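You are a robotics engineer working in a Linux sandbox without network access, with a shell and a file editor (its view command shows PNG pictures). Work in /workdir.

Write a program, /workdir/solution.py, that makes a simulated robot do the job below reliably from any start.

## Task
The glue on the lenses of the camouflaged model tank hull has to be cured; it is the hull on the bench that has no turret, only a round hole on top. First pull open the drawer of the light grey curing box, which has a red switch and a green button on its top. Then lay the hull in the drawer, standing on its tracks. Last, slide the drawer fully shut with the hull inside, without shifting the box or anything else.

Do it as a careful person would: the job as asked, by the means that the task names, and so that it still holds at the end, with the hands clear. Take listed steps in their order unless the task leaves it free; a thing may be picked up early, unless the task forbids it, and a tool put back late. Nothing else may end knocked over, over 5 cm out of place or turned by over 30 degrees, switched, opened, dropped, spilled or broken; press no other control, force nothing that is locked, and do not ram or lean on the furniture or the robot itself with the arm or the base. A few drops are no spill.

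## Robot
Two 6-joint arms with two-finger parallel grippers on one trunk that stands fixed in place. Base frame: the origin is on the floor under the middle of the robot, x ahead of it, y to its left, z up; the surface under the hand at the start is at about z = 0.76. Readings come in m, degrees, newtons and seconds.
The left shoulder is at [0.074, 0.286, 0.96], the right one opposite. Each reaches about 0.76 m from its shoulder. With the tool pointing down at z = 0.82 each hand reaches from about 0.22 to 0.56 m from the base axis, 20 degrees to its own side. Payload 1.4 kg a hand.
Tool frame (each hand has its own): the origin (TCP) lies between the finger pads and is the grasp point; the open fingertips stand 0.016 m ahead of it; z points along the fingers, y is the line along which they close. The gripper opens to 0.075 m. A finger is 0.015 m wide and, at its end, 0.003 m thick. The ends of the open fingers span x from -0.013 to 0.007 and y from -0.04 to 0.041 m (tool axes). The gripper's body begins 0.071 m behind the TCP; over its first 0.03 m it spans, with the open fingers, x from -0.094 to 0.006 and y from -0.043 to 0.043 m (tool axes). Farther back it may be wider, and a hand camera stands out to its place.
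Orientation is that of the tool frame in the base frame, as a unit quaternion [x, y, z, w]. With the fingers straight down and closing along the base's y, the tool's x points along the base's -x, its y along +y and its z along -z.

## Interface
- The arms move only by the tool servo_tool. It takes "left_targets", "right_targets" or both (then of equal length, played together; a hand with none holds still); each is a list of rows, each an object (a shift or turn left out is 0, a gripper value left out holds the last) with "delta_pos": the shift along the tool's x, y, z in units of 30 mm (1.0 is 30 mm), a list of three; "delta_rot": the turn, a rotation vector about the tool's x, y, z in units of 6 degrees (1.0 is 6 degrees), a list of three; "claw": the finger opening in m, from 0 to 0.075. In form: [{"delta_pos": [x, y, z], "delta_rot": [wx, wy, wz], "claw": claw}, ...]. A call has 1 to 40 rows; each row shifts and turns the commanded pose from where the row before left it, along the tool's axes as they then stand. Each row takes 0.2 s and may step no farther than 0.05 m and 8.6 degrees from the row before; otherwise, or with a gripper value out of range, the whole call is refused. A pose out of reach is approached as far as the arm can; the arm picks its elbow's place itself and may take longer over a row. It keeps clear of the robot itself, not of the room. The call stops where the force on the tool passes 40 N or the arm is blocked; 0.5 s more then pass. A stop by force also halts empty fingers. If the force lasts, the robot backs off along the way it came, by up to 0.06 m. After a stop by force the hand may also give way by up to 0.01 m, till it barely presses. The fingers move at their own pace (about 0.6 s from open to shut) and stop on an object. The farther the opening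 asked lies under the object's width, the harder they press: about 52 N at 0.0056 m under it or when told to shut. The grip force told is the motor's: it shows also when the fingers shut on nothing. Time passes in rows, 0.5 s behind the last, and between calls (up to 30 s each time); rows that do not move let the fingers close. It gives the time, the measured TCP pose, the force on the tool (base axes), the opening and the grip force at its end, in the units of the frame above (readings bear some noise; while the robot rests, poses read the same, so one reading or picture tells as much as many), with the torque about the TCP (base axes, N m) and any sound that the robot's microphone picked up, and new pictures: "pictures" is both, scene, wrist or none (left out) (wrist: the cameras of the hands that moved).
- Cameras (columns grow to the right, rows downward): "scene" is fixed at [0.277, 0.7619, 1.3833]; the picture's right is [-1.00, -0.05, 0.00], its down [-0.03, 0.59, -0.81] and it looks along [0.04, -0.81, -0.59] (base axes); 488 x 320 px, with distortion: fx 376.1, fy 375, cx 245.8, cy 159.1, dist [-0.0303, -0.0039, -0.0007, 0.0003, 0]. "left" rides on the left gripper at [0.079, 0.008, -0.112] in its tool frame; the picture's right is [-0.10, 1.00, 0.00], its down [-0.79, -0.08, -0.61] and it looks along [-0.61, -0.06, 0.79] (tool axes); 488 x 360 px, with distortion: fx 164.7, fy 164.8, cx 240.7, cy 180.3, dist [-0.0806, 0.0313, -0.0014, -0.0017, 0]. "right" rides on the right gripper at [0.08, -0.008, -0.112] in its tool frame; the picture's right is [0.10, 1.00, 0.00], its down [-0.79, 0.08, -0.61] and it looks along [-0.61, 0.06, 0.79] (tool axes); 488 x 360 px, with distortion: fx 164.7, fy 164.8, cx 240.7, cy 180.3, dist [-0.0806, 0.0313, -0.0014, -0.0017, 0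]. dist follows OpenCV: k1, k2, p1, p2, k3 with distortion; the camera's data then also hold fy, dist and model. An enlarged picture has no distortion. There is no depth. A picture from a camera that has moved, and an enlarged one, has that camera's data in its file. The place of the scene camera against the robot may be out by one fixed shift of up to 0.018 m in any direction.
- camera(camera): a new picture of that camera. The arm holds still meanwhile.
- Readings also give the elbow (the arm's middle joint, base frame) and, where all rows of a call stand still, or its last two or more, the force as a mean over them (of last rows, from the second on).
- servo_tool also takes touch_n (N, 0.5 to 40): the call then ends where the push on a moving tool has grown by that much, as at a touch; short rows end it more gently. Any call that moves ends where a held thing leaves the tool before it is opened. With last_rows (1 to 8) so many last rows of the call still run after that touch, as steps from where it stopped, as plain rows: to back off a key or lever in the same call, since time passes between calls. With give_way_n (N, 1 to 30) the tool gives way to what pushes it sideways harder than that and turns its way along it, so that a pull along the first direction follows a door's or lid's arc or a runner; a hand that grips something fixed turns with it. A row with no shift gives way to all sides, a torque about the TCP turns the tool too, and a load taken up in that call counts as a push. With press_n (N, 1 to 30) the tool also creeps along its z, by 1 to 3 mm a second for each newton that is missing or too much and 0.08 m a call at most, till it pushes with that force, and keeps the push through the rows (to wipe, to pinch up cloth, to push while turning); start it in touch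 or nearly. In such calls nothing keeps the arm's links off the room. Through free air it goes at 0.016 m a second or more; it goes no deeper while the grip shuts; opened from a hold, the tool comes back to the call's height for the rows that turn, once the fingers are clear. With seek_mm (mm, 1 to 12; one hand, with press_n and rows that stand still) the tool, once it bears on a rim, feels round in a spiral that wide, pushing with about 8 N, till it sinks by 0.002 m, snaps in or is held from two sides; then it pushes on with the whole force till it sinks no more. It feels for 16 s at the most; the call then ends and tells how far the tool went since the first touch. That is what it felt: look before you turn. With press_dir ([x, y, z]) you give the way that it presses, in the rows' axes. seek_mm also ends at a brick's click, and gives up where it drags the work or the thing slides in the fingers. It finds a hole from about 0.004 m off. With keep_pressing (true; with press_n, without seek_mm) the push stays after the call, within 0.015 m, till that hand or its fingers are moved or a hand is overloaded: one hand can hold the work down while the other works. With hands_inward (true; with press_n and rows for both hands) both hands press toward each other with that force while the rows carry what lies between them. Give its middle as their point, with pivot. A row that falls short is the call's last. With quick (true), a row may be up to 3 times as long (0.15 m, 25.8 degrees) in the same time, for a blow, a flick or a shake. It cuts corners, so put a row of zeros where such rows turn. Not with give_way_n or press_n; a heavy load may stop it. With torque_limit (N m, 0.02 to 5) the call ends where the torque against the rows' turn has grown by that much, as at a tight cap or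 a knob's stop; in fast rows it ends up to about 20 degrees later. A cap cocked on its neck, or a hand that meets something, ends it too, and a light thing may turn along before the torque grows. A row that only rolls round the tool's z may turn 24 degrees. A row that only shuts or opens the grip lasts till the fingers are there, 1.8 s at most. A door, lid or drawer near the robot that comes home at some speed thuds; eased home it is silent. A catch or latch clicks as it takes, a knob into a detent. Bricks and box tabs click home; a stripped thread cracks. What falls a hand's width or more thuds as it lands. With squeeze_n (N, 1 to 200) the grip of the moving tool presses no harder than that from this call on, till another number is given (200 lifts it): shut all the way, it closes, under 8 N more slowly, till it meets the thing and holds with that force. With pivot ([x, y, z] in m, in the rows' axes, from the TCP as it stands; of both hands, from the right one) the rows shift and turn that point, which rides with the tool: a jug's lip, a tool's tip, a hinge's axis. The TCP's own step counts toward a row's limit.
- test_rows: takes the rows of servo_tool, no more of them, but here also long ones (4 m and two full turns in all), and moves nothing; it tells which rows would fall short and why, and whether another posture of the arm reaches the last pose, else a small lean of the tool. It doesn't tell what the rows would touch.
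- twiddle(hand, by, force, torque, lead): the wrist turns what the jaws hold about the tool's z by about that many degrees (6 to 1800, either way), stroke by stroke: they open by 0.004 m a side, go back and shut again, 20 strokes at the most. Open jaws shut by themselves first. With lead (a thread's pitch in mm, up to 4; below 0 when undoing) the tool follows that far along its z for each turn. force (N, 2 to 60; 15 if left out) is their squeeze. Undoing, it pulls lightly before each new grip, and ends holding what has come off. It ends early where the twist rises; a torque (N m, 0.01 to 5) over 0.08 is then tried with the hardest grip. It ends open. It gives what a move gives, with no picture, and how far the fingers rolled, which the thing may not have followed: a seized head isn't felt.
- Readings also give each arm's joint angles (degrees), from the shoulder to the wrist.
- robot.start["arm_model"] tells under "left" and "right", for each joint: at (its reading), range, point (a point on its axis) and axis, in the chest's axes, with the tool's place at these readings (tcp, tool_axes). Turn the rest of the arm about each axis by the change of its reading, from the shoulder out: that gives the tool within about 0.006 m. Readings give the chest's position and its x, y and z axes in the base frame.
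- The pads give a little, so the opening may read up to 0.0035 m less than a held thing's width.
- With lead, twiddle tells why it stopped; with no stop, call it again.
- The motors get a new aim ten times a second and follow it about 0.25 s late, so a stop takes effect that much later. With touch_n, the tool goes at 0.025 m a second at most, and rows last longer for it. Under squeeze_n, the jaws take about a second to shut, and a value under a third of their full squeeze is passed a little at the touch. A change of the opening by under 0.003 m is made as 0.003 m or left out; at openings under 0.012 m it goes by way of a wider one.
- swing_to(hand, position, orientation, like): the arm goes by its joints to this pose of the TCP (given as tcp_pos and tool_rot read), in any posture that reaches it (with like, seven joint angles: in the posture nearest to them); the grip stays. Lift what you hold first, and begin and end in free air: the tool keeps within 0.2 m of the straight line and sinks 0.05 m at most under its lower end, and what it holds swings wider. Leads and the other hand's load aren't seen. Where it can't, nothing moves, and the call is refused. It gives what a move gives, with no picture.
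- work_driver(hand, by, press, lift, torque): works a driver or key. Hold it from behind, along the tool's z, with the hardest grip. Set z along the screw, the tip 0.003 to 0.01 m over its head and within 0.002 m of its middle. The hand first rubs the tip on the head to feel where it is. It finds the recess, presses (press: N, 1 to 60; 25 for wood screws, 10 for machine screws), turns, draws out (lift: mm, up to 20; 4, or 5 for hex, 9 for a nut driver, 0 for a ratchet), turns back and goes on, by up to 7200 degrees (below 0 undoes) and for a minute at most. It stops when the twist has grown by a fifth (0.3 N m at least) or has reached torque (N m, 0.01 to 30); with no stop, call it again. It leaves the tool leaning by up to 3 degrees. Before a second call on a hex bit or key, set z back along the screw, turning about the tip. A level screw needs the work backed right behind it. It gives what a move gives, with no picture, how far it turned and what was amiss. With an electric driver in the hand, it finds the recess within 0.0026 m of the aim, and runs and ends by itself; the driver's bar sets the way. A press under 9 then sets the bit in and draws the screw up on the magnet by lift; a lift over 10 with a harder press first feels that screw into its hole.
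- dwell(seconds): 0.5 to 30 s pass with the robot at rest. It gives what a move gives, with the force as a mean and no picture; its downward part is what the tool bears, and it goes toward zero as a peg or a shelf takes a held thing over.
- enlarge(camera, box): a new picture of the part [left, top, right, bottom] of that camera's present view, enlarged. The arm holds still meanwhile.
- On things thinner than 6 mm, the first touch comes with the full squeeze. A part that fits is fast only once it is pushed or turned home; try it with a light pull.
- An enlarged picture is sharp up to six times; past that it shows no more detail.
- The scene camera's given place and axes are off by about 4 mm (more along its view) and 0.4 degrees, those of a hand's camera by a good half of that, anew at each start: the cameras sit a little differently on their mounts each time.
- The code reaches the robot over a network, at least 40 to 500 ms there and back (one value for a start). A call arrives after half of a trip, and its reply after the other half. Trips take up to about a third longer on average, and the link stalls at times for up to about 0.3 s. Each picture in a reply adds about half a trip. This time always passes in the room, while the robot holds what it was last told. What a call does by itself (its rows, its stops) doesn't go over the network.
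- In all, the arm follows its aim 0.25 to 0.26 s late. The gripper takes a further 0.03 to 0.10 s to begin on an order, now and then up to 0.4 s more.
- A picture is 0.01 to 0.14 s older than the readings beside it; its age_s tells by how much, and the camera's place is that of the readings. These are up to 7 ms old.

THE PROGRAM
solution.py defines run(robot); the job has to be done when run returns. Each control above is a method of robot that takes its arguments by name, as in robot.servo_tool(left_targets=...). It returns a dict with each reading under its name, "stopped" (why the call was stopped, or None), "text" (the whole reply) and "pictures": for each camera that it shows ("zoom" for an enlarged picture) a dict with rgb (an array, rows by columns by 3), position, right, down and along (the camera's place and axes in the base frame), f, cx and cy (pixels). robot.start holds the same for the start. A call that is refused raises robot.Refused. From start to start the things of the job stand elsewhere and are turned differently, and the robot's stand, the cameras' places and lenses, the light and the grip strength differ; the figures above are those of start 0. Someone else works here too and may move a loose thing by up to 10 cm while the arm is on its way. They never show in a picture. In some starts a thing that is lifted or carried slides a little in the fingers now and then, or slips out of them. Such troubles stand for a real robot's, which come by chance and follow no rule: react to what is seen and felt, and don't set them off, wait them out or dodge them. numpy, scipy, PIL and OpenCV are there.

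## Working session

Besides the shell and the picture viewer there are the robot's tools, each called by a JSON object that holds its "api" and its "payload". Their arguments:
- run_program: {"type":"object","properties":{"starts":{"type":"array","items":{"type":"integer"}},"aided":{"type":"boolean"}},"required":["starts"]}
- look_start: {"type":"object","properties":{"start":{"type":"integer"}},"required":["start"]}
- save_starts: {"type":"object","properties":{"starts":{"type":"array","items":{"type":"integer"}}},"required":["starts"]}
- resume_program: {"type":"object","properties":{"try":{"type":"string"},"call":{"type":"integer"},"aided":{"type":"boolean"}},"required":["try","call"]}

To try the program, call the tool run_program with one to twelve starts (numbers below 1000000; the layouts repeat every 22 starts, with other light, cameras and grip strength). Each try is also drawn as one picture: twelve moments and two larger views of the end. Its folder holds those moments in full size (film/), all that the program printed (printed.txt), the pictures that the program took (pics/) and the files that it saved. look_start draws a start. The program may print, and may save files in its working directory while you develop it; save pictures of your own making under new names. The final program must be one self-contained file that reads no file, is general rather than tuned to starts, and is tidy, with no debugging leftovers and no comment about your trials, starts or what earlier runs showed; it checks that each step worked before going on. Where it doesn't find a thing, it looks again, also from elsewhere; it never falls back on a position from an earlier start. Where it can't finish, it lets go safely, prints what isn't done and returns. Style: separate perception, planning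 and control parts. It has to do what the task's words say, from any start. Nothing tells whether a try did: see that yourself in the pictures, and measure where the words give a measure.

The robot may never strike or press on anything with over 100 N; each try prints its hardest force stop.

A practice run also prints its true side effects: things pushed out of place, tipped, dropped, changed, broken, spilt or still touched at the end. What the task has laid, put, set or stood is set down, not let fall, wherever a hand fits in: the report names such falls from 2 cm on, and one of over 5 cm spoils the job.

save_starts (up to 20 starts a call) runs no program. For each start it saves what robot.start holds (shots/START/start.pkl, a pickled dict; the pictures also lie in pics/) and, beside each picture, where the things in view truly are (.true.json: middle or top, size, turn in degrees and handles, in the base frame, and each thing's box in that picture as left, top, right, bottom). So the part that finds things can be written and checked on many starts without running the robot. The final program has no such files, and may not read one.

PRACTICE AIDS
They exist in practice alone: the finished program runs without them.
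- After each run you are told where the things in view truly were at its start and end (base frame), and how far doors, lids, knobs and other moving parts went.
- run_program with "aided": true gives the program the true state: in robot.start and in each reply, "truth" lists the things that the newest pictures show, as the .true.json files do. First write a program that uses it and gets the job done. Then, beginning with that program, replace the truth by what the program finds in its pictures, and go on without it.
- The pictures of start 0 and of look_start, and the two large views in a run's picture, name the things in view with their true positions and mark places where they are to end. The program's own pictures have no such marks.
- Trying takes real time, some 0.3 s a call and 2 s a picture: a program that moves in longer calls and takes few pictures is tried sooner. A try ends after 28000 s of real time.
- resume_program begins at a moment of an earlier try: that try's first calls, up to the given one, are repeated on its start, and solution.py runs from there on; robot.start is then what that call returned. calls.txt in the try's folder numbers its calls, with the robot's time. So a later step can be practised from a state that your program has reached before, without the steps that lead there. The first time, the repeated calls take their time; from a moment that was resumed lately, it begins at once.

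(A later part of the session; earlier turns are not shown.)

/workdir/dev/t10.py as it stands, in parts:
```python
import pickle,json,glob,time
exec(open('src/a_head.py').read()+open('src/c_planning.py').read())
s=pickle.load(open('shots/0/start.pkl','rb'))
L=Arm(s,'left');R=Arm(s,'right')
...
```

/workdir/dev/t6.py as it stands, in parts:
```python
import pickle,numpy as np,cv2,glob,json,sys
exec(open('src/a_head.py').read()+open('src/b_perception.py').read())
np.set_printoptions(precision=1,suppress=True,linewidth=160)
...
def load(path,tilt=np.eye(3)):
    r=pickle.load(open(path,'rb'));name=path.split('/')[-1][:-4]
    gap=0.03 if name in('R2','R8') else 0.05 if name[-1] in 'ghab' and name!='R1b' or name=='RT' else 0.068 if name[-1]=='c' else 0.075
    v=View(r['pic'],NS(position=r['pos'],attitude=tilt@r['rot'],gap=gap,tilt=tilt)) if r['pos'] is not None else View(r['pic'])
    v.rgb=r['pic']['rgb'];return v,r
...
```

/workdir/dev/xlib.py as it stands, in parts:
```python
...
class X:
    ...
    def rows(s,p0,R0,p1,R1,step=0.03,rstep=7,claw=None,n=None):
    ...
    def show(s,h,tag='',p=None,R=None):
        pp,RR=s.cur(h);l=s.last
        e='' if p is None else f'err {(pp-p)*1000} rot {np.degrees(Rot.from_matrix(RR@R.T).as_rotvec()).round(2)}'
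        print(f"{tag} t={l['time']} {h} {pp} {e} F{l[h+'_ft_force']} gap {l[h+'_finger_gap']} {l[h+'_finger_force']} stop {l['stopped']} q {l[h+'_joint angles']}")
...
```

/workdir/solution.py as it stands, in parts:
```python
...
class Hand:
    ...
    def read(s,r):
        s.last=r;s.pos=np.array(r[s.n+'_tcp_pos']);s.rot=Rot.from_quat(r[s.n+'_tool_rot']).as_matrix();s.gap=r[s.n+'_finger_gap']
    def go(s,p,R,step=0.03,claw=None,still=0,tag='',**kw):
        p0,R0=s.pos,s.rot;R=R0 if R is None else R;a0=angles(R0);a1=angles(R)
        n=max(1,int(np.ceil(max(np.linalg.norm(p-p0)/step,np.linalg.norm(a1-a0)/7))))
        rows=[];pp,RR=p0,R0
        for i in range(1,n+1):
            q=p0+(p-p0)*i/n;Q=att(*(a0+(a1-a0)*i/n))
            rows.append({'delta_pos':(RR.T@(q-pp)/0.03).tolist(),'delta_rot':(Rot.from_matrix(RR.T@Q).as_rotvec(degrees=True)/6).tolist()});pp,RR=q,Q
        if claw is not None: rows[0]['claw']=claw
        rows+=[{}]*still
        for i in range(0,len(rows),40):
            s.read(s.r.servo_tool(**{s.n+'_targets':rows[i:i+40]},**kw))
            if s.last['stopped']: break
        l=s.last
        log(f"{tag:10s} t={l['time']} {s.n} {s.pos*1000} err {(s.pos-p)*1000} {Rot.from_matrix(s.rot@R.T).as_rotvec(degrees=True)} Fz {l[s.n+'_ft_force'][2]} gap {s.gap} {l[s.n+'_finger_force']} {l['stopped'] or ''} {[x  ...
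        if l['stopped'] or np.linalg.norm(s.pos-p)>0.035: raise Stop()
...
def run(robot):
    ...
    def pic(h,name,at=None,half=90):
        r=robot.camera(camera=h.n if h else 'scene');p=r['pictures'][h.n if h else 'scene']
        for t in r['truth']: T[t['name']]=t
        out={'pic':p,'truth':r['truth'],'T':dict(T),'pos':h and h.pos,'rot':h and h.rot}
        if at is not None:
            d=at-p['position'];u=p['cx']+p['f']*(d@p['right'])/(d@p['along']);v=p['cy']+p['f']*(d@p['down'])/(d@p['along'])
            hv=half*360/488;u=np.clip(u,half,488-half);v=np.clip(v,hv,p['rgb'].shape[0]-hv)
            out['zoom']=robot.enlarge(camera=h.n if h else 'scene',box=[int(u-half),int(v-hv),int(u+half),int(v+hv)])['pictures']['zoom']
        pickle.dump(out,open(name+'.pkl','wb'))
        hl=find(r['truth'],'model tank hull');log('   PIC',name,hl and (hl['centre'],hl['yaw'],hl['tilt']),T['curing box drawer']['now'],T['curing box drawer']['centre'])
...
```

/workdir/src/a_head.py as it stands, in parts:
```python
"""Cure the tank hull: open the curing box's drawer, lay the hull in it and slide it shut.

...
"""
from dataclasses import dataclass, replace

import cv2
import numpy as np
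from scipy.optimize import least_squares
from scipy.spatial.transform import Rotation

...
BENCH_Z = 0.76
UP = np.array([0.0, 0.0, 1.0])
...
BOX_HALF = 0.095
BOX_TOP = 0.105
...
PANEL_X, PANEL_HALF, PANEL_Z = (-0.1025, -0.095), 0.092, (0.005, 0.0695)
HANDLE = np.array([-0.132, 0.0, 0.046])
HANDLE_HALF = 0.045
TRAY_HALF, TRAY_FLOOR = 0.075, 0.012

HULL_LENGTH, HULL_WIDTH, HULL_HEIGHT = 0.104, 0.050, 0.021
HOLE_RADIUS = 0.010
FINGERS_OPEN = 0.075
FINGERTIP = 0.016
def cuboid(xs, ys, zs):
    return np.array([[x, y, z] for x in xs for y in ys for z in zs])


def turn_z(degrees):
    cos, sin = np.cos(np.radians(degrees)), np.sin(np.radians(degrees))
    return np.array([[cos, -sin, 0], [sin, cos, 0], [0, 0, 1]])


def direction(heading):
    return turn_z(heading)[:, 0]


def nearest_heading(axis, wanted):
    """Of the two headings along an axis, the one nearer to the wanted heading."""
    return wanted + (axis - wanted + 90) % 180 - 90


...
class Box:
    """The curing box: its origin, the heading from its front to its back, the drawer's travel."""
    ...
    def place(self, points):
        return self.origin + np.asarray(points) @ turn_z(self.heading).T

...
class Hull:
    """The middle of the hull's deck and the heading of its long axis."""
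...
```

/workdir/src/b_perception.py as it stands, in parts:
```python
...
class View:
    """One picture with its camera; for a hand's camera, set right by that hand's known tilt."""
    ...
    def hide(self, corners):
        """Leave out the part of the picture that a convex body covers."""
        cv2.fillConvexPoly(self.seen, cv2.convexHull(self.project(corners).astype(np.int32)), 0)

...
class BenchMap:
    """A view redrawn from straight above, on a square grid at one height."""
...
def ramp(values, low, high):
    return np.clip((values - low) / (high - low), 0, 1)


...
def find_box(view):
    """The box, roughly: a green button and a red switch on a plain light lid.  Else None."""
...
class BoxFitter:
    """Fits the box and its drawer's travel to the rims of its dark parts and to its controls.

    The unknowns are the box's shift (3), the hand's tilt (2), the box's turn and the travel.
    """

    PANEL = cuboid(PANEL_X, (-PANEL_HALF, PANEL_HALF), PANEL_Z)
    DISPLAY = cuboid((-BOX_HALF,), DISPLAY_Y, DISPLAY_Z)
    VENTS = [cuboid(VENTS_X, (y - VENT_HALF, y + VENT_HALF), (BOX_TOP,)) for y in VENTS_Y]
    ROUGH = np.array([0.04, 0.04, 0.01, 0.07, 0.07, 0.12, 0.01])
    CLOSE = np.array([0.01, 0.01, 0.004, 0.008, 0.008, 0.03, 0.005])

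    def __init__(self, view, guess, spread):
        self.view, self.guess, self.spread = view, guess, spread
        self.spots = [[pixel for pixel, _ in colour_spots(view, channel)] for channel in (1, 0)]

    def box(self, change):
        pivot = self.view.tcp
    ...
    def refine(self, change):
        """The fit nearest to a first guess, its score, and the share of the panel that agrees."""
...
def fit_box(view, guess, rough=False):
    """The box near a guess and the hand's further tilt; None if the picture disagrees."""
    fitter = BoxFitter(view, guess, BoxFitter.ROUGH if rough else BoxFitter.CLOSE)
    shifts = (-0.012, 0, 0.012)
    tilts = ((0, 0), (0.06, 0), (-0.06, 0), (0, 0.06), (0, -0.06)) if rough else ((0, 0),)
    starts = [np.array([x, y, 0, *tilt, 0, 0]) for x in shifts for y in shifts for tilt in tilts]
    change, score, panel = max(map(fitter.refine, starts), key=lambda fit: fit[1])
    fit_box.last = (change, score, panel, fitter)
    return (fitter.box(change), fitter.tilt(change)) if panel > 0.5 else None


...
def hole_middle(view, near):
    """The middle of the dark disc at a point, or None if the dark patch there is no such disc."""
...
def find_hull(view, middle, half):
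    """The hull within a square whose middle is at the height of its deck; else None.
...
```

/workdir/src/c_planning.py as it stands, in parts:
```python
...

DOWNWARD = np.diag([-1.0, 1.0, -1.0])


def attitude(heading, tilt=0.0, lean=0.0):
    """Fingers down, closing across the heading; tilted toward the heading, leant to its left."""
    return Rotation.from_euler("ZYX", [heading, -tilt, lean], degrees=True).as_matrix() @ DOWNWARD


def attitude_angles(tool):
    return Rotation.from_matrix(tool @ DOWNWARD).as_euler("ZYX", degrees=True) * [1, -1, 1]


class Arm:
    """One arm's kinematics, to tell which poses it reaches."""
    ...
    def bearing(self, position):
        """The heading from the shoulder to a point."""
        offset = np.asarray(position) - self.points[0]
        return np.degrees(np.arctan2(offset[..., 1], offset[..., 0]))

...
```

```bash
cd /workdir; python - <<'E'
s=open('src/c_planning.py').read()
s=s.replace('''DOWNWARD = np.diag([-1.0, 1.0, -1.0])
''','''DOWNWARD = np.diag([-1.0, 1.0, -1.0])
CAMERA_IN_TOOL = np.array([0.079, 0.0, -0.112])
CLEAR_SIGHT = 12        # degrees from the fingers' axis to the middle of the unobstructed picture
CRUISE_Z = BENCH_Z + BOX_TOP + 0.025
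CARRY_LIFT = 0.07       # clears the small things on the bench
ENTRY_LIFT = 0.045      # clears the rails of the drawer's tray
STAGING_TILT = 26       # stretches the left arm's reach toward the drawer
HANDLE_LEAN = -12       # keeps the gripper off the box's front
''')
s+='''def look_pose(target, heading, slant, distance):
    """The hand's pose from which its camera sees a target, slant degrees from straight above."""
    sight = np.sin(np.radians(slant)) * direction(heading) - np.cos(np.radians(slant)) * UP
    tool = attitude(heading, slant - CLEAR_SIGHT)
    return target - distance * sight - tool @ CAMERA_IN_TOOL, tool


def bench_point(arm, heading, distance):
    return np.append(arm.points[0][:2], BENCH_Z) + distance * direction(heading)


def rest_pose(arm):
    heading = 10 * np.sign(arm.points[0][1])
    return bench_point(arm, heading, 0.28) + 0.22 * UP, attitude(heading, 15)


def search_poses(arm):
    """Poses that between them show the bench on this arm's side."""
    for distance, slant in ((0.33, 27), (0.58, 48)):
        for heading in (0, -30, 30):
            yield look_pose(bench_point(arm, heading, distance), heading, slant, 0.4)


def box_look_poses(arm, box):
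    """Poses that show the box's top and the drawer's panel together."""
    target = box.place([-BOX_HALF - 0.3 * box.travel, 0, 0.07])
    from_side = abs(arm.bearing(target) - box.heading) > 30
    heading = arm.bearing(target) if from_side else box.heading
    slant, distance = (55, 0.45) if from_side else (43 + 30 * box.travel, 0.28 + 0.7 * box.travel)
    for farther, steeper in ((0, 0), (0.05, 6)):
        yield look_pose(target, heading, slant - steeper, distance + farther)


def tray_middle(box):
    """Where the hull is to stand: a little nearer to the low panel than to the box's front."""
    return box.place([-BOX_HALF - 0.55 * box.travel, 0, TRAY_FLOOR])


def over_tray(box, points, margin=0.0):
    local = box.local(points)
    return bool(np.all((np.abs(local[..., 1]) <= TRAY_HALF + margin) & (local[..., 0] <= 0)
                       & (local[..., 0] >= -BOX_HALF - box.travel - margin)))


def ground_height(box, point):
    return box.origin[2] + TRAY_FLOOR if over_tray(box, point) else BENCH_Z


def stands_in_tray(box, hull):
    corners = cuboid((-HULL_LENGTH / 2, HULL_LENGTH / 2), (-HULL_WIDTH / 2, HULL_WIDTH / 2), (0,))
    return over_tray(box, hull.top + corners @ turn_z(hull.axis).T, 0.002)


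def route_to_tray(box, start):
    """Points on the bench that lead round the panel's end to the open side of the tray."""
    if over_tray(box, start):
        return []
    x, y, _ = box.local(start)
    lane = np.sign(y) * (PANEL_HALF + np.hypot(HULL_LENGTH, HULL_WIDTH) / 2 + 0.025)
    entry = box.local(tray_middle(box))[0]
    return list(box.place([[x, y if abs(y) > abs(lane) else lane, 0], [entry, lane, 0]]))


def box_clearance(box, points, tray=False):
    """How far the nearest of some points is from the box, its panel, its handle and its tray."""
    front, face = -BOX_HALF - box.travel, PANEL_X[0] - box.travel
    solids = [(-BOX_HALF, BOX_HALF, BOX_HALF, BOX_TOP), (face, front, PANEL_HALF, PANEL_Z[1]),
              (HANDLE[0] - box.travel - 0.005, face, HANDLE_HALF, HANDLE[2] + 0.005)]
    if tray:
        solids.append((front, -BOX_HALF, TRAY_HALF, 2 * TRAY_FLOOR))
    local = box.local(points)
    gaps = [np.linalg.norm(local - np.clip(local, [near, -half, -1], [far, half, top]), axis=-1)
            for near, far, half, top in solids]
    return np.min(gaps, axis=(0, -1))


def gripper_surface(opening):
    """Points on the outside of the gripper and its camera, in the tool's frame."""
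    depth = np.linspace(0, 1, 10)
    finger = np.stack([0 * depth, opening / 2 + 0.003 + 0.025 * depth, FINGERTIP - 0.075 * depth], 1)
    body = cuboid(np.linspace(-0.094, 0, 5), (-0.043, 0, 0.043), (-0.071,))
    camera = cuboid((0.06, 0.1), (-0.025, 0.025), (-0.095,))
    return np.vstack([finger, finger * [1, -1, 1], body, camera])


def grip_height(ground, tool):
    """The TCP's height when the open fingertips touch the ground."""
    return ground + FINGERTIP + 0.005 + FINGERS_OPEN / 2 * abs(tool[2, 1])


@dataclass(frozen=True)
class Grasp:
    position: np.ndarray
    tool: np.ndarray
    opening: float


def choose_grasp(reaches, box, hull, heading, tilt, leans):
    """The plainest grasp across the hull that the arm reaches, clear of the box; else None."""
    first = nearest_heading(hull.axis, heading)
    headings = (first, first - 180 * np.sign(first - heading))
    ground = hull.top[2] - HULL_HEIGHT
    grasps = []
    for opening, along in ((FINGERS_OPEN, 0), (0.066, 0), (0.066, 0.02), (0.066, -0.02)):
        for lean in leans:
            for turned in headings:
                tool = attitude(turned, tilt, lean)
                middle = hull.top + along * direction(turned)
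                position = np.append(middle[:2], grip_height(ground, tool))
                if box_clearance(box, position + gripper_surface(opening) @ tool.T) > 0.004:
                    grasps.append(Grasp(position, tool, opening))
    if not grasps:
        return None
    positions, tools = np.array([g.position for g in grasps]), [g.tool for g in grasps]
    usable = reaches(positions, tools) & reaches(positions + (CARRY_LIFT + 0.01) * UP, tools)
    return grasps[np.argmax(usable)] if usable.any() else None


def staging_area(arm, box):
    """The middle of the bench's part beside the open drawer, on this arm's side."""
    side = np.sign(box.local(arm.points[0])[1])
    corner = box.place([PANEL_X[0] - box.travel, side * PANEL_HALF, 0])
    return np.append((corner - 0.09 * direction(arm.bearing(corner)))[:2], BENCH_Z)


def choose_spot(reaches, box, room, bearing):
    """The roomiest place and heading near the drawer at which the arm can set the hull down."""
    steps = np.arange(-0.07, 0.0701, 0.007)
    places = room.middle + cuboid(steps, steps, (0,))
    footprint = np.vstack([
        cuboid(np.linspace(-0.5, 0.5, 12) * HULL_LENGTH, np.linspace(-0.5, 0.5, 6) * HULL_WIDTH, (0,)),
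        cuboid((-0.008, 0.008), (-FINGERS_OPEN / 2, FINGERS_OPEN / 2), (0,))])
    spots = []
    for heading in bearing + np.arange(-60, 61, 12):
        tool = attitude(heading, STAGING_TILT)
        tcps = places + grip_height(0, tool) * UP
        covered = places[:, None] + footprint @ turn_z(heading).T
        solid = np.concatenate([covered, tcps[:, None] + gripper_surface(FINGERS_OPEN) @ tool.T], 1)
        clear = np.minimum(room.clearance(covered).min(1), box_clearance(box, solid, tray=True) - 0.008)
        merit = (np.minimum(clear, 0.025) - 0.02 * room.litter(covered).mean(1)
                 - 0.03 * np.linalg.norm(places - room.middle, axis=1))
        spots += [(value, tcp, heading, tool) for value, tcp in zip(merit, tcps)]
    spots.sort(key=lambda spot: -spot[0])
    for first in range(0, len(spots), 200):
        _, tcps, headings, tools = zip(*spots[first:first + 200])
        usable = reaches(np.array(tcps) + (CARRY_LIFT + 0.02) * UP, tools)
        if usable.any():
            return tcps[np.argmax(usable)], headings[np.argmax(usable)]
    return None


'''
open('src/c_planning.py','w').write(s)
s=open('src/b_perception.py').read()
s=s.replace("ROUGH = np.array([0.04, 0.04, 0.01, 0.07, 0.07, 0.12, 0.01])","ROUGH = np.array([0.04, 0.04, 0.015, 0.07, 0.07, 0.12, 0.1])")
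a=s.index("    change, score, panel = max(map(fitter.refine");b=s.index("    fit_box.last")
s=s[:a]+'''    fits = [fitter.refine(start) for start in starts]
    if rough:
        pose = max(fits, key=lambda fit: fit[1])[0][:6]
        fits += [fitter.refine(np.append(pose, travel - guess.travel))
                 for travel in np.arange(0, DRAWER_STROKE, 0.01)]
    change, score, panel = max(fits, key=lambda fit: fit[1])
'''+s[b:]
s+='''class FreeRoom:
    """The bare bench round a point: dark things are in the way, coloured sheets better avoided."""

    def __init__(self, view, middle):
        self.middle = middle
        self._chart = chart = BenchMap(view, middle, 0.16, 0.002)
        bare = chart.seen & (chart.light > -0.7)
        self._clearance = chart.cell * cv2.distanceTransform(bare.astype(np.uint8), cv2.DIST_L2, 5)
        self._litter = ramp(np.ptp(chart.colour, axis=2), 0.5, 0.8)

    def _cells(self, points):
        cells = np.rint((points - self._chart.points[0, 0]) / self._chart.cell).astype(int)
        return cells[..., 0], cells[..., 1]

    def clearance(self, points):
        return self._clearance[self._cells(points)]

    def litter(self, points):
        return self._litter[self._cells(points)]


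'''
open('src/b_perception.py','w').write(s)
s=open('src/a_head.py').read()
s=s.replace("TRAY_HALF, TRAY_FLOOR = 0.075, 0.012\n","TRAY_HALF, TRAY_FLOOR = 0.075, 0.012\nDRAWER_STROKE = 0.15\n").replace("from scipy.optimize import least_squares\n","").replace("import dataclass, replace\n","import dataclass, replace\nfrom itertools import chain\n")
open('src/a_head.py','w').write(s)
E
cat > src/d_control.py <<'E'
# ---------------------------------------------------------------------------------------------
# Control
# ---------------------------------------------------------------------------------------------

class Interrupted(Exception):
    """A step went amiss; it may be tried again."""


class Unfinished(Exception):
    """The job cannot go on."""


class Hand:
    """One arm with its gripper and camera.

    The joints are soft, so every move is reckoned from the measured pose.  They also read a
    little askew, so each hand keeps its own tilt and its own idea of where the box is.
    """

    def __init__(self, robot, side):
        self.robot, self.side = robot, side
        self.arm = Arm(robot.start, side)
        self.box = None
        self._skew = np.eye(3)
        self._note(robot.start)

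    def _note(self, reply):
        self.position = np.array(reply[f"{self.side}_tcp_pos"])
        self.gap = reply[f"{self.side}_finger_gap"]
        self.clicked = "click" in reply["text"]
        self._reading = Rotation.from_quat(reply[f"{self.side}_tool_rot"]).as_matrix()

    def _tilt_at(self, position):
        facing = turn_z(self.arm.bearing(position))
        return facing @ self._skew @ facing.T

    @property
    def tilt(self):
        return self._tilt_at(self.position)

    @property
    def attitude(self):
        return self.tilt @ self._reading

    @property
    def heading(self):
        return attitude_angles(self.attitude)[0]

    @property
    def holds_hull(self):
        return abs(self.gap - HULL_WIDTH) < 0.006

    def reaches(self, positions, tools):
        return self.arm.reaches(positions, [self._tilt_at(position).T @ tool
                                            for position, tool in zip(positions, tools)])

    def look(self):
        return View(self.robot.camera(camera=self.side)["pictures"][self.side], self)

    def sight_box(self, view, guess, rough=False):
        """Learn the box's place and this hand's tilt from a view; False if the box isn't there."""
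        fit = fit_box(view, guess, rough)
        if fit is not None:
            self.box, tilt = fit
            facing = turn_z(self.arm.bearing(self.position))
            self._skew = facing.T @ tilt @ facing @ self._skew
        return fit is not None

    def _rows(self, position, tool, pace):
        angles = attitude_angles(self._reading)
        turn = 0 * angles if tool is None else attitude_angles(self._tilt_at(position).T @ tool) - angles
        shift = position - self.position
        count = int(max(np.linalg.norm(shift) / pace, np.linalg.norm(turn) / 7)) + 1
        tools = [attitude(*(angles + turn * step / count)) for step in range(count + 1)]
        return [{"delta_pos": (before.T @ shift / count / 0.03).tolist(),
                 "delta_rot": (Rotation.from_matrix(before.T @ after).as_rotvec(degrees=True) / 6).tolist()}
                for before, after in zip(tools, tools[1:])]

    def _play(self, rows, **options):
        for first in range(0, len(rows), 40):
            reply = self.robot.servo_tool(**{f"{self.side}_targets": rows[first:first + 40]}, **options)
            self._note(reply)
            if reply["stopped"]:
                raise Interrupted(f"the {self.side} hand stopped: {reply['stopped']}")

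    def move(self, position, tool=None, pace=0.03, slack=0.035):
        """Go straight to a pose, pace metres a row; it is an error to end over slack from it."""
        self._play(self._rows(position, tool, pace))
        if np.linalg.norm(position - self.position) > slack:
            raise Interrupted(f"the {self.side} hand fell short of its aim")

    def shift(self, offset, pace=0.008):
        """Shift by an offset; gives how far the hand got along it."""
        before = self.position
        self.move(before + offset, pace=pace, slack=np.inf)
        return (self.position - before) @ offset / np.linalg.norm(offset)

    def settle(self, position, tool, pace=0.015):
        for _ in range(4):
            self.move(position, tool, pace)
            if np.linalg.norm(position - self.position) < 0.0025:
                return

    def rise(self):
        if self.position[2] < CRUISE_Z - 0.015:
            self.shift((CRUISE_Z - self.position[2]) * UP, pace=0.015)

    def fly(self, position, tool):
        """Go to a pose by way of a height that clears the box."""
        self.rise()
        self.move(position, tool)

    def grip(self, opening, **options):
        if abs(self.gap - opening) > 0.002:
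            self._play([{"claw": opening}], **options)

    def touch_down(self, position, tool=None):
        """Lower the hand till it is borne, at about this position, and ease off; gives the height."""
        aim = position - 0.008 * UP
        self.move(aim, tool, pace=0.005, slack=np.inf)
        pressed = self.position[2] - aim[2]
        for _ in range(6):
            sunk = self.shift(-0.005 * UP)
            pressed += 0.005 - sunk
            if sunk < 0.002:
                height = self.position[2]
                self.shift(pressed * UP)
                return height
        raise Interrupted(f"nothing bore the {self.side} hand")


class Job:
    """The steps of the job, each checked and tried again if it failed."""

    TRIES = 3
    HULL_MOVES = 9
    PULL = DRAWER_STROKE - 0.008
    OPEN_ENOUGH = 0.13
    SHUT_WITHIN = 0.003
    HANDLE_OPENING = 0.028

    def __init__(self, robot):
        self.robot = robot
        self.left, self.right = Hand(robot, "left"), Hand(robot, "right")
        self.carrier = None
        self.room = None

    # Making way, and finding things

    def rest(self, hand):
        position, tool = rest_pose(hand.arm)
        if np.linalg.norm(position - hand.position) > 0.03:
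            hand.fly(position, tool)

    def make_way_for(self, hand):
        self.rest(self.left if hand is self.right else self.right)

    def view_from(self, hand, pose):
        self.make_way_for(hand)
        hand.fly(*pose)
        hand.grip(FINGERS_OPEN)
        return hand.look()

    def views(self, hands):
        """Pictures of the bench, from the fixed camera and then from the hands."""
        yield View(self.robot.camera(camera="scene")["pictures"]["scene"])
        for hand in hands:
            for position, tool in search_poses(hand.arm):
                if hand.reaches([position], [tool])[0]:
                    yield self.view_from(hand, (position, tool))

    def study_box(self, hand, guess):
        """Look the box over with one hand's camera; False if it is not near the guess."""
        for position, tool in box_look_poses(hand.arm, guess):
            if hand.reaches([position], [tool])[0]:
                view = self.view_from(hand, (position, tool))
                if hand.sight_box(view, replace(find_box(view) or guess, travel=guess.travel), rough=True):
                    return True
        return False

    def locate_box(self):
        for guess in chain([self.right.box], map(find_box, self.views((self.right, self.left)))):
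            if guess is not None and self.study_box(self.right, guess):
                return self.right.box
        raise Unfinished("the curing box was not found")

    def see_hull(self, hand, near):
        """The hull in this hand's present view, on the bench or in the tray."""
        view = hand.look()
        hull = find_hull(view, np.append(near[:2], ground_height(hand.box, near) + HULL_HEIGHT), 0.2)
        if hull is not None and over_tray(hand.box, hull.top) != over_tray(hand.box, near):
            deck = np.append(hull.top[:2], ground_height(hand.box, hull.top) + HULL_HEIGHT)
            hull = find_hull(view, deck, 0.04)
        return hull

    def study_hull(self, hand, near):
        """The hull as a hand sees it from above a point; None if it is not there."""
        if hand is self.left and self.room is None:
            self.study_staging_area()
        for slant, distance in ((30, 0.25), (40, 0.3), (52, 0.36)):
            position, tool = look_pose(near, hand.arm.bearing(near), slant, distance)
            if hand.reaches([position], [tool])[0]:
                self.view_from(hand, (position, tool))
                hull = self.see_hull(hand, near)
                if hull is not None:
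                    return hull
        return None

    def locate_hull(self, expected):
        """The hand that can take the hull, and the hull as that hand sees it."""
        bench = np.array([0.5, 0.0, BENCH_Z + HULL_HEIGHT])
        searched = (find_hull(view, bench, 0.7) for view in self.views((self.left, self.right)))
        for guess in filter(None, chain([expected], searched)):
            tool = attitude(self.right.arm.bearing(guess.top) + 60)
            near_right = self.right.reaches([guess.top], [tool])[0]
            for hand in (self.right, self.left) if near_right else (self.left,):
                hull = self.study_hull(hand, guess.top)
                if hull is None:
                    break
                if self.grasp_for(hand, hull) or stands_in_tray(hand.box, hull):
                    return hand, hull
        raise Unfinished("the hull was not found upright and within reach")

    def study_staging_area(self):
        hand = self.left
        if not self.study_box(hand, self.right.box):
            hand.box = self.right.box
        middle = staging_area(hand.arm, hand.box)
        view = self.view_from(hand, look_pose(middle, hand.arm.bearing(middle), 34, 0.3))
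        self.room = FreeRoom(view, middle)

    # The drawer

    def handle_attitude(self):
        return attitude(self.right.box.heading + 90, 0, HANDLE_LEAN)

    def take_handle(self):
        hand = self.right
        hand.fly(hand.box.handle + 0.02 * hand.box.outward + 0.1 * UP, self.handle_attitude())
        hand.grip(self.HANDLE_OPENING)
        for _ in range(self.TRIES):
            expected = hand.box.handle
            hand.settle(expected + 0.01 * hand.box.outward + 0.05 * UP, self.handle_attitude())
            if not hand.sight_box(hand.look(), hand.box):
                raise Interrupted("the drawer is not where it was seen")
            if np.linalg.norm(hand.box.handle - expected) < 0.012:
                break
        hand.move(hand.box.handle + 0.025 * UP, self.handle_attitude(), pace=0.008)
        hand.settle(hand.box.handle, self.handle_attitude(), pace=0.008)
        hand.grip(0.0, squeeze_n=8)
        if not 0.004 < hand.gap < 0.014:
            raise Interrupted("the fingers missed the handle")
        # Loosely caged, the bar can neither be twisted nor tip the box.
        hand.grip(0.014)

    def pull_drawer(self):
        hand, box = self.right, self.right.box
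        start = hand.position
        for _ in range(6):
            missing = self.PULL - hand.box.travel
            if missing < 0.003:
                break
            stroke = min(missing, 0.05)
            lag = stroke - hand.shift(stroke * box.outward)
            hand.box = replace(box, travel=box.travel + (hand.position - start) @ box.outward)
            if lag > 0.028:
                raise Interrupted("the drawer does not follow")
        hand.shift(-0.006 * box.outward)

    def leave_handle(self):
        hand = self.right
        hand.grip(self.HANDLE_OPENING)
        if hand.position[2] < CRUISE_Z - 0.015:
            hand.shift(0.015 * hand.box.outward + (CRUISE_Z - hand.position[2]) * UP, pace=0.015)

    def open_drawer(self):
        self.locate_box()
        for _ in range(self.TRIES):
            try:
                self.take_handle()
                self.pull_drawer()
            except Interrupted as trouble:
                print(f"Opening the drawer: {trouble}.")
            self.leave_handle()
            if self.locate_box().travel > self.OPEN_ENOUGH:
                return
        raise Unfinished("the drawer did not come out far enough")

    def push_drawer(self):
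        """Push the handle home with the shut fingers, and stop as soon as anything resists."""
        hand, box, tool = self.right, self.right.box, self.handle_attitude()
        inward = -box.outward
        home = box.place(HANDLE) + 0.012 * box.outward - 0.003 * UP
        start = home + (box.travel + 0.018) * box.outward
        hand.fly(np.append(start[:2], CRUISE_Z + 0.01), tool)
        hand.grip(0.0, squeeze_n=8)
        hand.settle(start, tool)
        lag = 0.0
        try:
            while not hand.clicked:
                left_to_go = (home - hand.position) @ inward
                if left_to_go < -0.015 or lag > 0.022:
                    raise Interrupted("its catch was not heard")
                stroke = np.clip(left_to_go - 0.012, 0.004, 0.025)
                before = hand.position
                hand.move(home - (left_to_go - stroke) * inward, tool, pace=stroke / 4)
                lag = max(0.0, lag + stroke - (hand.position - before) @ inward)
            hand.shift(0.003 * inward)
        finally:
            hand.shift((lag + 0.02) * box.outward)

    def shut_drawer(self):
        for _ in range(self.TRIES):
            try:
                self.push_drawer()
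            except Interrupted as trouble:
                print(f"Shutting the drawer: {trouble}.")
            self.right.box = replace(self.right.box, travel=0.0)
            if self.locate_box().travel < self.SHUT_WITHIN:
                return
        raise Unfinished("the drawer did not go fully home")

    # The hull

    def grasp_for(self, hand, hull):
        if hand is self.right:
            return choose_grasp(hand.reaches, hand.box, hull, hand.box.heading + 100, 0, (0,))
        return choose_grasp(hand.reaches, hand.box, hull, hand.arm.bearing(hull.top), STAGING_TILT,
                            (0, -6, 6, -12, 12))

    def hover_over(self, hand, hull):
        """Bring the open fingers just above the hull, following it if it has been moved."""
        for _ in range(self.TRIES):
            grasp = self.grasp_for(hand, hull)
            if grasp is None:
                break
            hand.move(grasp.position + (CARRY_LIFT + 0.01) * UP, grasp.tool)
            hand.grip(grasp.opening)
            hand.settle(grasp.position + 0.035 * UP, grasp.tool)
            before, hull = hull, self.see_hull(hand, hull.top)
            if hull is None:
                break
            shift, turn = hull.top - before.top, nearest_heading(hull.axis - before.axis, 0)
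            if np.linalg.norm(shift) < 0.012 and abs(turn) < 10:
                return Grasp(grasp.position + shift, turn_z(turn) @ grasp.tool, grasp.opening)
            hand.shift(0.04 * UP, pace=0.015)
        raise Interrupted("the hull is not where it was seen")

    def pick(self, hand, hull):
        """Take the hull and lift it; gives the TCP's height over the hull's tracks."""
        grasp = self.hover_over(hand, hull)
        hand.settle(grasp.position + 0.022 * UP, grasp.tool, pace=0.008)
        height = hand.touch_down(grasp.position, grasp.tool)
        if height > grasp.position[2] + 0.014:
            raise Interrupted("the fingers met something on their way down")
        hull = self.see_hull(hand, hand.position)
        if hull is None or np.any(np.abs((hull.top - hand.position) @ turn_z(hand.heading))[:2] > (0.035, 0.013)):
            raise Interrupted("the hull is not between the fingers")
        self.carrier = hand
        hand.grip(0.0, squeeze_n=25)
        if not hand.holds_hull:
            raise Interrupted("the fingers did not take the hull squarely")
        self.carry(hand, np.append(hand.position[:2], height + CARRY_LIFT), grasp.tool, pace=0.012)
        return height

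    @staticmethod
    def carry(hand, position, tool, pace=0.02):
        hand.move(position, tool, pace)
        if not hand.holds_hull:
            raise Interrupted("the hull slipped")

    @staticmethod
    def held_offset(hand, view):
        """The hull's middle from the TCP, in the hand's level axes."""
        hull = find_hull(view, hand.position, 0.05)
        along = 0.0 if hull is None else (hull.top - hand.position) @ direction(hand.heading)
        return np.array([along, 0.0, 0.0])

    def set_down(self, hand, position, tool, opening):
        hand.settle(position + 0.018 * UP, tool, pace=0.01)
        if hand.touch_down(position, tool) > position[2] + 0.02:
            hand.shift(0.03 * UP)
            raise Interrupted("the hull met something on its way down")
        self.release(hand, opening)

    def release(self, hand, opening):
        hand.grip(opening)
        self.carrier = None
        hand.rise()

    def stage(self, hull):
        """With the left hand, set the hull down where the right hand reaches it."""
        hand = self.left
        spot = choose_spot(hand.reaches, hand.box, self.room, hand.arm.bearing(self.room.middle))
        if spot is None:
            raise Unfinished("the left hand reaches no place near the drawer")
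        height = self.pick(hand, hull)
        position, heading = spot
        tool = attitude(heading, STAGING_TILT)
        position = position - turn_z(heading) @ self.held_offset(hand, hand.look())
        if hand.position[1] > position[1] + 0.15:
            self.carry(hand, np.array([position[0], hand.position[1] - 0.04, height + CARRY_LIFT]), tool)
        self.carry(hand, position + CARRY_LIFT * UP, tool)
        self.set_down(hand, position, tool, FINGERS_OPEN)

    def lay_in_tray(self, hull):
        """With the right hand, stand the hull across the tray; True if it is then seen there."""
        hand = self.right
        height = self.pick(hand, hull)
        tool = attitude(hand.box.heading + 90)
        grip = grip_height(0, tool)
        for point, turned, lift in zip(route_to_tray(hand.box, hand.position), (None, tool), (CARRY_LIFT, ENTRY_LIFT)):
            self.carry(hand, point + (grip + lift) * UP, turned)
        self.carry(hand, tray_middle(hand.box) + (grip + ENTRY_LIFT - TRAY_FLOOR) * UP, tool)
        view = hand.look()
        offset = self.held_offset(hand, view)
        view.hide(hand.position + cuboid((-0.07, 0.07), (-0.03, 0.03), (0, 0.02)) @ hand.attitude.T)
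        hand.sight_box(view, hand.box)
        heading = hand.box.heading + 90
        self.set_down(hand, tray_middle(hand.box) + grip * UP - turn_z(heading) @ offset, attitude(heading), 0.068)
        hand.sight_box(hand.look(), hand.box)
        hull = self.see_hull(hand, hand.position)
        return hull is not None and stands_in_tray(hand.box, hull)

    def let_go(self):
        """Set down whatever is still held, on what lies below it."""
        hand = self.carrier
        if hand is None:
            return
        if hand.gap > 0.01:
            ground = ground_height(hand.box, hand.position)
            hand.touch_down(np.append(hand.position[:2], grip_height(ground, hand.attitude) + 0.008))
        self.release(hand, min(hand.gap + 0.018, FINGERS_OPEN))

    def load_hull(self):
        expected = None
        for _ in range(self.HULL_MOVES):
            hand, hull = self.locate_hull(expected)
            try:
                if hand is self.left:
                    self.stage(hull)
                elif self.grasp_for(hand, hull) is None or self.lay_in_tray(hull):
                    return
            except Interrupted as trouble:
                print(f"Moving the hull: {trouble}.")
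                self.let_go()
            below = self.right.box.place(hand.box.local(hand.position))
            expected = Hull(np.append(below[:2], BENCH_Z + HULL_HEIGHT), hand.heading)
        raise Unfinished("the hull did not get into the drawer")

    def stand_clear(self):
        self.let_go()
        self.rest(self.left)
        self.rest(self.right)


def run(robot):
    job = Job(robot)
    steps = [("open the drawer", job.open_drawer), ("lay the hull in it", job.load_hull),
             ("shut the drawer", job.shut_drawer)]
    try:
        while steps:
            steps[0][1]()
            steps.pop(0)
        print("Done: the hull stands in the shut drawer.")
    except (Interrupted, Unfinished, robot.Refused) as trouble:
        print(f"Not done: {', '.join(name for name, _ in steps)} ({trouble}).")
    try:
        job.stand_clear()
    except (Interrupted, robot.Refused) as trouble:
        print(f"The hands could not be drawn back ({trouble}).")
E
cat > src/z_debug.py <<'E'


# ---- development only ----
import pickle, sys, time as _time
np.set_printoptions(precision=1, suppress=True, linewidth=200)
_LOG = open('log.txt', 'w')
def _log(*a): print(*a, file=_LOG, flush=True)
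def _where():
    f = sys._getframe(2); names = []
    while f and len(names) < 4:
        if f.f_code.co_name not in ('wrapped', '_play', '<genexpr>'): names.append(f.f_code.co_name)
        f = f.f_back
    return '<'.join(names)
_state = {'n': 0, 't': 0}
_note0 = Hand._note
def _note(self, r):
    _note0(self, r); self._r = r; _state['t'] = r['time']
Hand._note = _note
_move0 = Hand.move
def wrapped(self, position, tool=None, *a, **k):
    try: return _move0(self, position, tool, *a, **k)
    finally:
        r = self._r
        _log(f"{r['time']:6.1f} {self.side[0]} {self.position*1000} err {(self.position-position)*1000} att {attitude_angles(self.attitude)} F {np.array(r[self.side+'_ft_force'])} gap {self.gap*1000:.1f} {_where()} {r['stopped'] or ''}",
             [x for x in r['text'].splitlines() if not x.startswith(('left_', 'right_', 'chest', 'time', 'left joints', 'right joints'))] or '')
Hand.move = wrapped
_grip0 = Hand.grip
def _grip(self, o, **k):
    g = self.gap
    try: _grip0(self, o, **k)
    finally:
        if g != self.gap: _log(f"   grip {o} -> {self.gap*1000:.1f} {self._r[self.side+'_finger_force']} {self.position*1000}")
Hand.grip = _grip
_view0 = View.__init__
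def _view(self, picture, hand=None):
    _view0(self, picture, hand); _state['n'] += 1; self.n = _state['n']
    pickle.dump((picture, hand and dict(position=hand.position, attitude=hand.attitude, tilt=hand.tilt, gap=hand.gap), hand and hand.box and vars(hand.box)), open(f"v{self.n:02d}.pkl", 'wb'))
View.__init__ = _view
def _wrap(name, show):
    f = globals()[name]
    def wrapped(*a, **k):
        r = f(*a, **k); _log('   ', name, show(r, *a, **k)); return r
    globals()[name] = wrapped
_b = lambda b: b and f"{b.origin*1000} head {b.heading:.1f} travel {b.travel*1000:.1f}"
_wrap('find_box', lambda r, v: f"v{v.n} {_b(r)}")
_wrap('fit_box', lambda r, v, g, rough=False, _f=fit_box: f"v{v.n} {r and _b(r[0])} tilt {np.degrees(fit_box.last[0][3:5])} score {fit_box.last[1]:.0f} panel {fit_box.last[2]:.2f}")
_wrap('find_hull', lambda r, v, m, h: f"v{v.n} {r and (r.top*1000, round(r.axis))} " + ' '.join(f"{x[1]:.1f}/{'-' if x[3] is None else '%.2f' % x[3]}" for x in find_hull.log))
_wrap('choose_spot', lambda r, *a: r and f"{r[0]*1000} {r[1]:.0f} middle {a[2].middle*1000}")
E
cat > dev/build.sh <<'E'
#!/bin/bash
cd /workdir
if [ "$1" = final ]; then cat src/[a-d]_*.py | grep -v "fit_box.last\|hole_middle.last\|find_hull.log" > solution.py; else cat src/[a-d]_*.py src/z_debug.py > solution.py; fi
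python -m py_compile solution.py && wc -l solution.py
E
chmod +x dev/build.sh; dev/build.sh
cat > dev/t11.py <<'E'
import pickle
exec(''.join(open(f'src/{n}.py').read() for n in('a_head','b_perception','c_planning')))
np.set_printoptions(precision=3,suppress=True)
s=pickle.load(open('shots/0/start.pkl','rb'))
L=Arm(s,'left');R=Arm(s,'right')
ok=lambda A,p:(p[0],bool(A.reaches([p[0]],[p[1]])[0]))
print('rest',ok(L,rest_pose(L)),ok(R,rest_pose(R)))
print('search',[ok(L,p) for p in search_poses(L)])
for x,y in ((.6,-.18),(.7,-.28),(.6,-.28),(.7,-.18)):
    b=Box(np.array([x,y,.76]),0.);o=replace(b,travel=.14);m=staging_area(L,o)
    print(x,y,'R shut',[ok(R,p) for p in box_look_poses(R,b)],'\n   R open',[ok(R,p) for p in box_look_poses(R,o)],'\n   L',[ok(L,p) for p in box_look_poses(L,o)],'\n   stage',m,ok(L,look_pose(m,L.bearing(m),34,.3)),ok(R,look_pose(m+.02*UP,R.bearing(m),30,.25)))
    print('   ',[ok(R,(p,attitude(90,0,-12))) for p in (b.handle+[-.02,0,.1],o.handle+[-.03,0,.095],o.handle+[-.03,0,0])],[ok(R,(p+.09*UP,attitude(90))) for p in route_to_tray(o,m)],ok(R,(tray_middle(o)+.12*UP,attitude(90))))
E
python dev/t11.py
```

```text
1202 solution.py
rest (array([0.336, 0.349, 0.98 ]), True) (array([ 0.336, -0.349,  0.98 ]), True)
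search [(array([0.314, 0.3  , 1.029]), True), (array([0.28 , 0.173, 1.029]), True), (array([0.28 , 0.427, 1.029]), True), (array([0.472, 0.3  , 0.983]), True), (array([0.417, 0.094, 0.983]), True), (array([0.417, 0.506, 0.983]), True)]
0.6 -0.18 R shut [(array([ 0.439, -0.18 ,  0.979]), True), (array([ 0.425, -0.18 ,  1.025]), True)] 
   R open [(array([ 0.315, -0.18 ,  1.041]), True), (array([ 0.305, -0.18 ,  1.093]), True)] 
   L [(array([ 0.312, -0.   ,  1.06 ]), True), (array([0.304, 0.009, 1.116]), True)] 
   stage [ 0.303 -0.017  0.76 ] (array([0.271, 0.025, 0.934]), True) (array([ 0.293, -0.028,  0.914]), True)
    [(array([ 0.448, -0.18 ,  0.906]), True), (array([ 0.298, -0.18 ,  0.901]), True), (array([ 0.298, -0.18 ,  0.806]), True)] [(array([ 0.303, -0.005,  0.85 ]), True), (array([ 0.428, -0.005,  0.85 ]), True)] (array([ 0.428, -0.18 ,  0.892]), True)
0.7 -0.28 R shut [(array([ 0.539, -0.28 ,  0.979]), True), (array([ 0.525, -0.28 ,  1.025]), True)] 
   R open [(array([ 0.415, -0.28 ,  1.041]), True), (array([ 0.405, -0.28 ,  1.093]), True)] 
   L [(array([ 0.409, -0.103,  1.06 ]), True), (array([ 0.401, -0.094,  1.116]), False)] 
   stage [ 0.401 -0.118  0.76 ] (array([ 0.367, -0.077,  0.934]), True) (array([ 0.387, -0.125,  0.914]), True)
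    [(array([ 0.548, -0.28 ,  0.906]), True), (array([ 0.398, -0.28 ,  0.901]), True), (array([ 0.398, -0.28 ,  0.806]), True)] [(array([ 0.401, -0.105,  0.85 ]), True), (array([ 0.528, -0.105,  0.85 ]), False)] (array([ 0.528, -0.28 ,  0.892]), True)
0.6 -0.28 R shut [(array([ 0.439, -0.28 ,  0.979]), True), (array([ 0.425, -0.28 ,  1.025]), True)] 
   R open [(array([ 0.315, -0.28 ,  1.041]), True), (array([ 0.305, -0.28 ,  1.093]), True)] 
   L [(array([ 0.329, -0.087,  1.06 ]), True), (array([ 0.322, -0.077,  1.116]), True)] 
   stage [ 0.311 -0.111  0.76 ] (array([ 0.283, -0.066,  0.934]), True) (array([ 0.298, -0.12 ,  0.914]), True)
    [(array([ 0.448, -0.28 ,  0.906]), True), (array([ 0.298, -0.28 ,  0.901]), True), (array([ 0.298, -0.28 ,  0.806]), True)] [(array([ 0.311, -0.105,  0.85 ]), True), (array([ 0.428, -0.105,  0.85 ]), True)] (array([ 0.428, -0.28 ,  0.892]), True)
0.7 -0.18 R shut [(array([ 0.539, -0.18 ,  0.979]), True), (array([ 0.525, -0.18 ,  1.025]), True)] 
   R open [(array([ 0.415, -0.18 ,  1.041]), True), (array([ 0.405, -0.18 ,  1.093]), True)] 
   L [(array([ 0.393, -0.018,  1.06 ]), True), (array([ 0.384, -0.01 ,  1.116]), True)] 
   stage [ 0.393 -0.025  0.76 ] (array([0.355, 0.012, 0.934]), True) (array([ 0.381, -0.035,  0.914]), True)
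    [(array([ 0.548, -0.18 ,  0.906]), True), (array([ 0.398, -0.18 ,  0.901]), True), (array([ 0.398, -0.18 ,  0.806]), True)] [(array([ 0.393, -0.005,  0.85 ]), True), (array([ 0.528, -0.005,  0.85 ]), False)] (array([ 0.528, -0.18 ,  0.892]), True)
```

```bash
cd /workdir; python - <<'E'
s=open('src/d_control.py').read()
s=s.replace('''        for point, turned, lift in zip(route_to_tray(hand.box, hand.position), (None, tool), (CARRY_LIFT, ENTRY_LIFT)):
            self.carry(hand, point + (grip + lift) * UP, turned)
''','''        if not over_tray(hand.box, hand.position):
            corner, entry = route_to_tray(hand.box, hand.position)
            self.carry(hand, corner + (grip + CARRY_LIFT - 0.01) * UP, None)
            self.carry(hand, entry + (grip + ENTRY_LIFT + 0.005) * UP, self.handle_attitude())
''')
open('src/d_control.py','w').write(s)
s=open('src/c_planning.py').read()
s=s.replace('''    if over_tray(box, start):
        return []
''','').replace("return list(box.place([[x, y if abs(y) > abs(lane) else lane, 0], [entry, lane, 0]]))","return box.place([[x, y if abs(y) > abs(lane) else lane, 0], [entry, lane, 0]])")
open('src/c_planning.py','w').write(s)
E
dev/build.sh
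```

```text
1202 solution.py
```

{"api": "run_program", "payload": {"starts": [1]}}

```text
start 1: the program ran to its end; ended at 166 s after 106 calls; force stops 0; side effects: none; picture: runs/010_start1/film.png
truly, at the start (base frame, m): curing box drawer middle [0.549, -0.18, 0.782], slid to 0.0 (shut 0.0, open 0.15); model tank hull middle [0.432, 0.377, 0.771], turned 158.0 degrees; clear backing film middle [0.338, 0.054, 0.76], its own corners [[0.321, 0.076, 0.76], [0.334, 0.027, 0.76], [0.355, 0.033, 0.76], [0.343, 0.081, 0.76]], 100% lying open; black tweezers middle [0.277, 0.128, 0.764], turned 82.0 degrees; curing box start button middle [0.545, -0.24, 0.867], slid to -0.0 (shut 0.0, open 0.004); black tweezers leaf middle [0.272, 0.12, 0.764], turned to -0.0 degrees (shut 0.0, open 2.0); model road wheel middle [0.28, 0.034, 0.762], turned 22.0 degrees; glue needle middle [0.379, 0.209, 0.795], turned -90.0 degrees; holographic foil sheet middle [0.395, 0.109, 0.76], its own corners [[0.332, 0.135, 0.76], [0.349, 0.058, 0.765], [0.458, 0.082, 0.76], [0.441, 0.16, 0.76]], 100% lying open; model road wheel middle [0.266, 0.032, 0.762], turned 50.0 degrees; used foil sheet middle [0.41, 0.038, 0.76], its own corners [[0.359, 0.057, 0.76], [0.373, -0.001, 0.76], [0.46, 0.019, 0.76], [0.447, 0.078, 0.76]], 100% lying open; curing box power switch middle [0.545, -0.115, 0.866], turned to 8.0 degrees (shut 8.0, open -8.0); taped glue stand middle [0.377, 0.211, 0.779], turned -97.0 degrees; small parts tin middle [0.43, 0.184, 0.769], turned -90.0 degrees; curing box cord middle [0.417, -0.374, 0.775]; curing box middle [0.6, -0.18, 0.812], turned -90.0 degrees
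truly, at the end (base frame, m): curing box drawer middle [0.549, -0.18, 0.782], slid to 0.0 (shut 0.0, open 0.15); model tank hull middle [0.564, -0.179, 0.783], turned 0.0 degrees; curing box cord middle [0.417, -0.374, 0.775]; taped glue stand middle [0.377, 0.211, 0.779], turned -97.0 degrees; curing box start button middle [0.545, -0.24, 0.867], slid to -0.0 (shut 0.0, open 0.004); curing box plug middle [0.385, -0.545, 0.812], turned 180.0 degrees; outlet box switch middle [0.3, -0.545, 0.801], turned to -8.0 degrees (shut 8.0, open -8.0); fume fan cord middle [0.515, -0.407, 0.779]; small parts tin middle [0.43, 0.184, 0.769], turned -90.0 degrees; foil offcut middle [0.508, 0.251, 0.76], its own corners [[0.48, 0.291, 0.76], [0.489, 0.207, 0.76], [0.533, 0.211, 0.76], [0.535, 0.297, 0.76]], 100% lying open; fume fan plug middle [0.49, -0.545, 0.812], turned 180.0 degrees; black tweezers middle [0.277, 0.128, 0.764], turned 82.0 degrees; black tweezers leaf middle [0.272, 0.12, 0.764], turned to -0.0 degrees (shut 0.0, open 2.0); fume fan switch middle [0.65, -0.43, 0.936], turned to 8.0 degrees (shut 8.0, open -8.0); holographic foil sheet middle [0.395, 0.109, 0.76], its own corners [[0.332, 0.135, 0.76], [0.349, 0.058, 0.765], [0.458, 0.082, 0.76], [0.441, 0.16, 0.76]], 100% lying open; curing box power switch middle [0.545, -0.115, 0.866], turned to 8.0 degrees (shut 8.0, open -8.0)
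truly, parts that move: curing box drawer slides from 0 (shut) to 150 (open) mm: 0 at the start, 0 to 137.5 on the way, 0 at the end; curing box start button slides from 0 (shut) to 4 (open) mm: -0 at the start, -0 to -0 on the way, -0 at the end; black tweezers leaf turns from 0 (shut) to 2 (open) degrees: -0 at the start, -0 to -0 on the way, -0 at the end; curing box power switch turns from 8 (shut) to -8 (open) degrees: 8 at the start, 8 to 8 on the way, 8 at the end; outlet box switch turns from 8 (shut) to -8 (open) degrees: -8 at the start, -8 to -8 on the way, -8 at the end; fume fan switch turns from 8 (shut) to -8 (open) degrees: 8 at the start, 8 to 8 on the way, 8 at the end
Done: the hull stands in the shut drawer.
```

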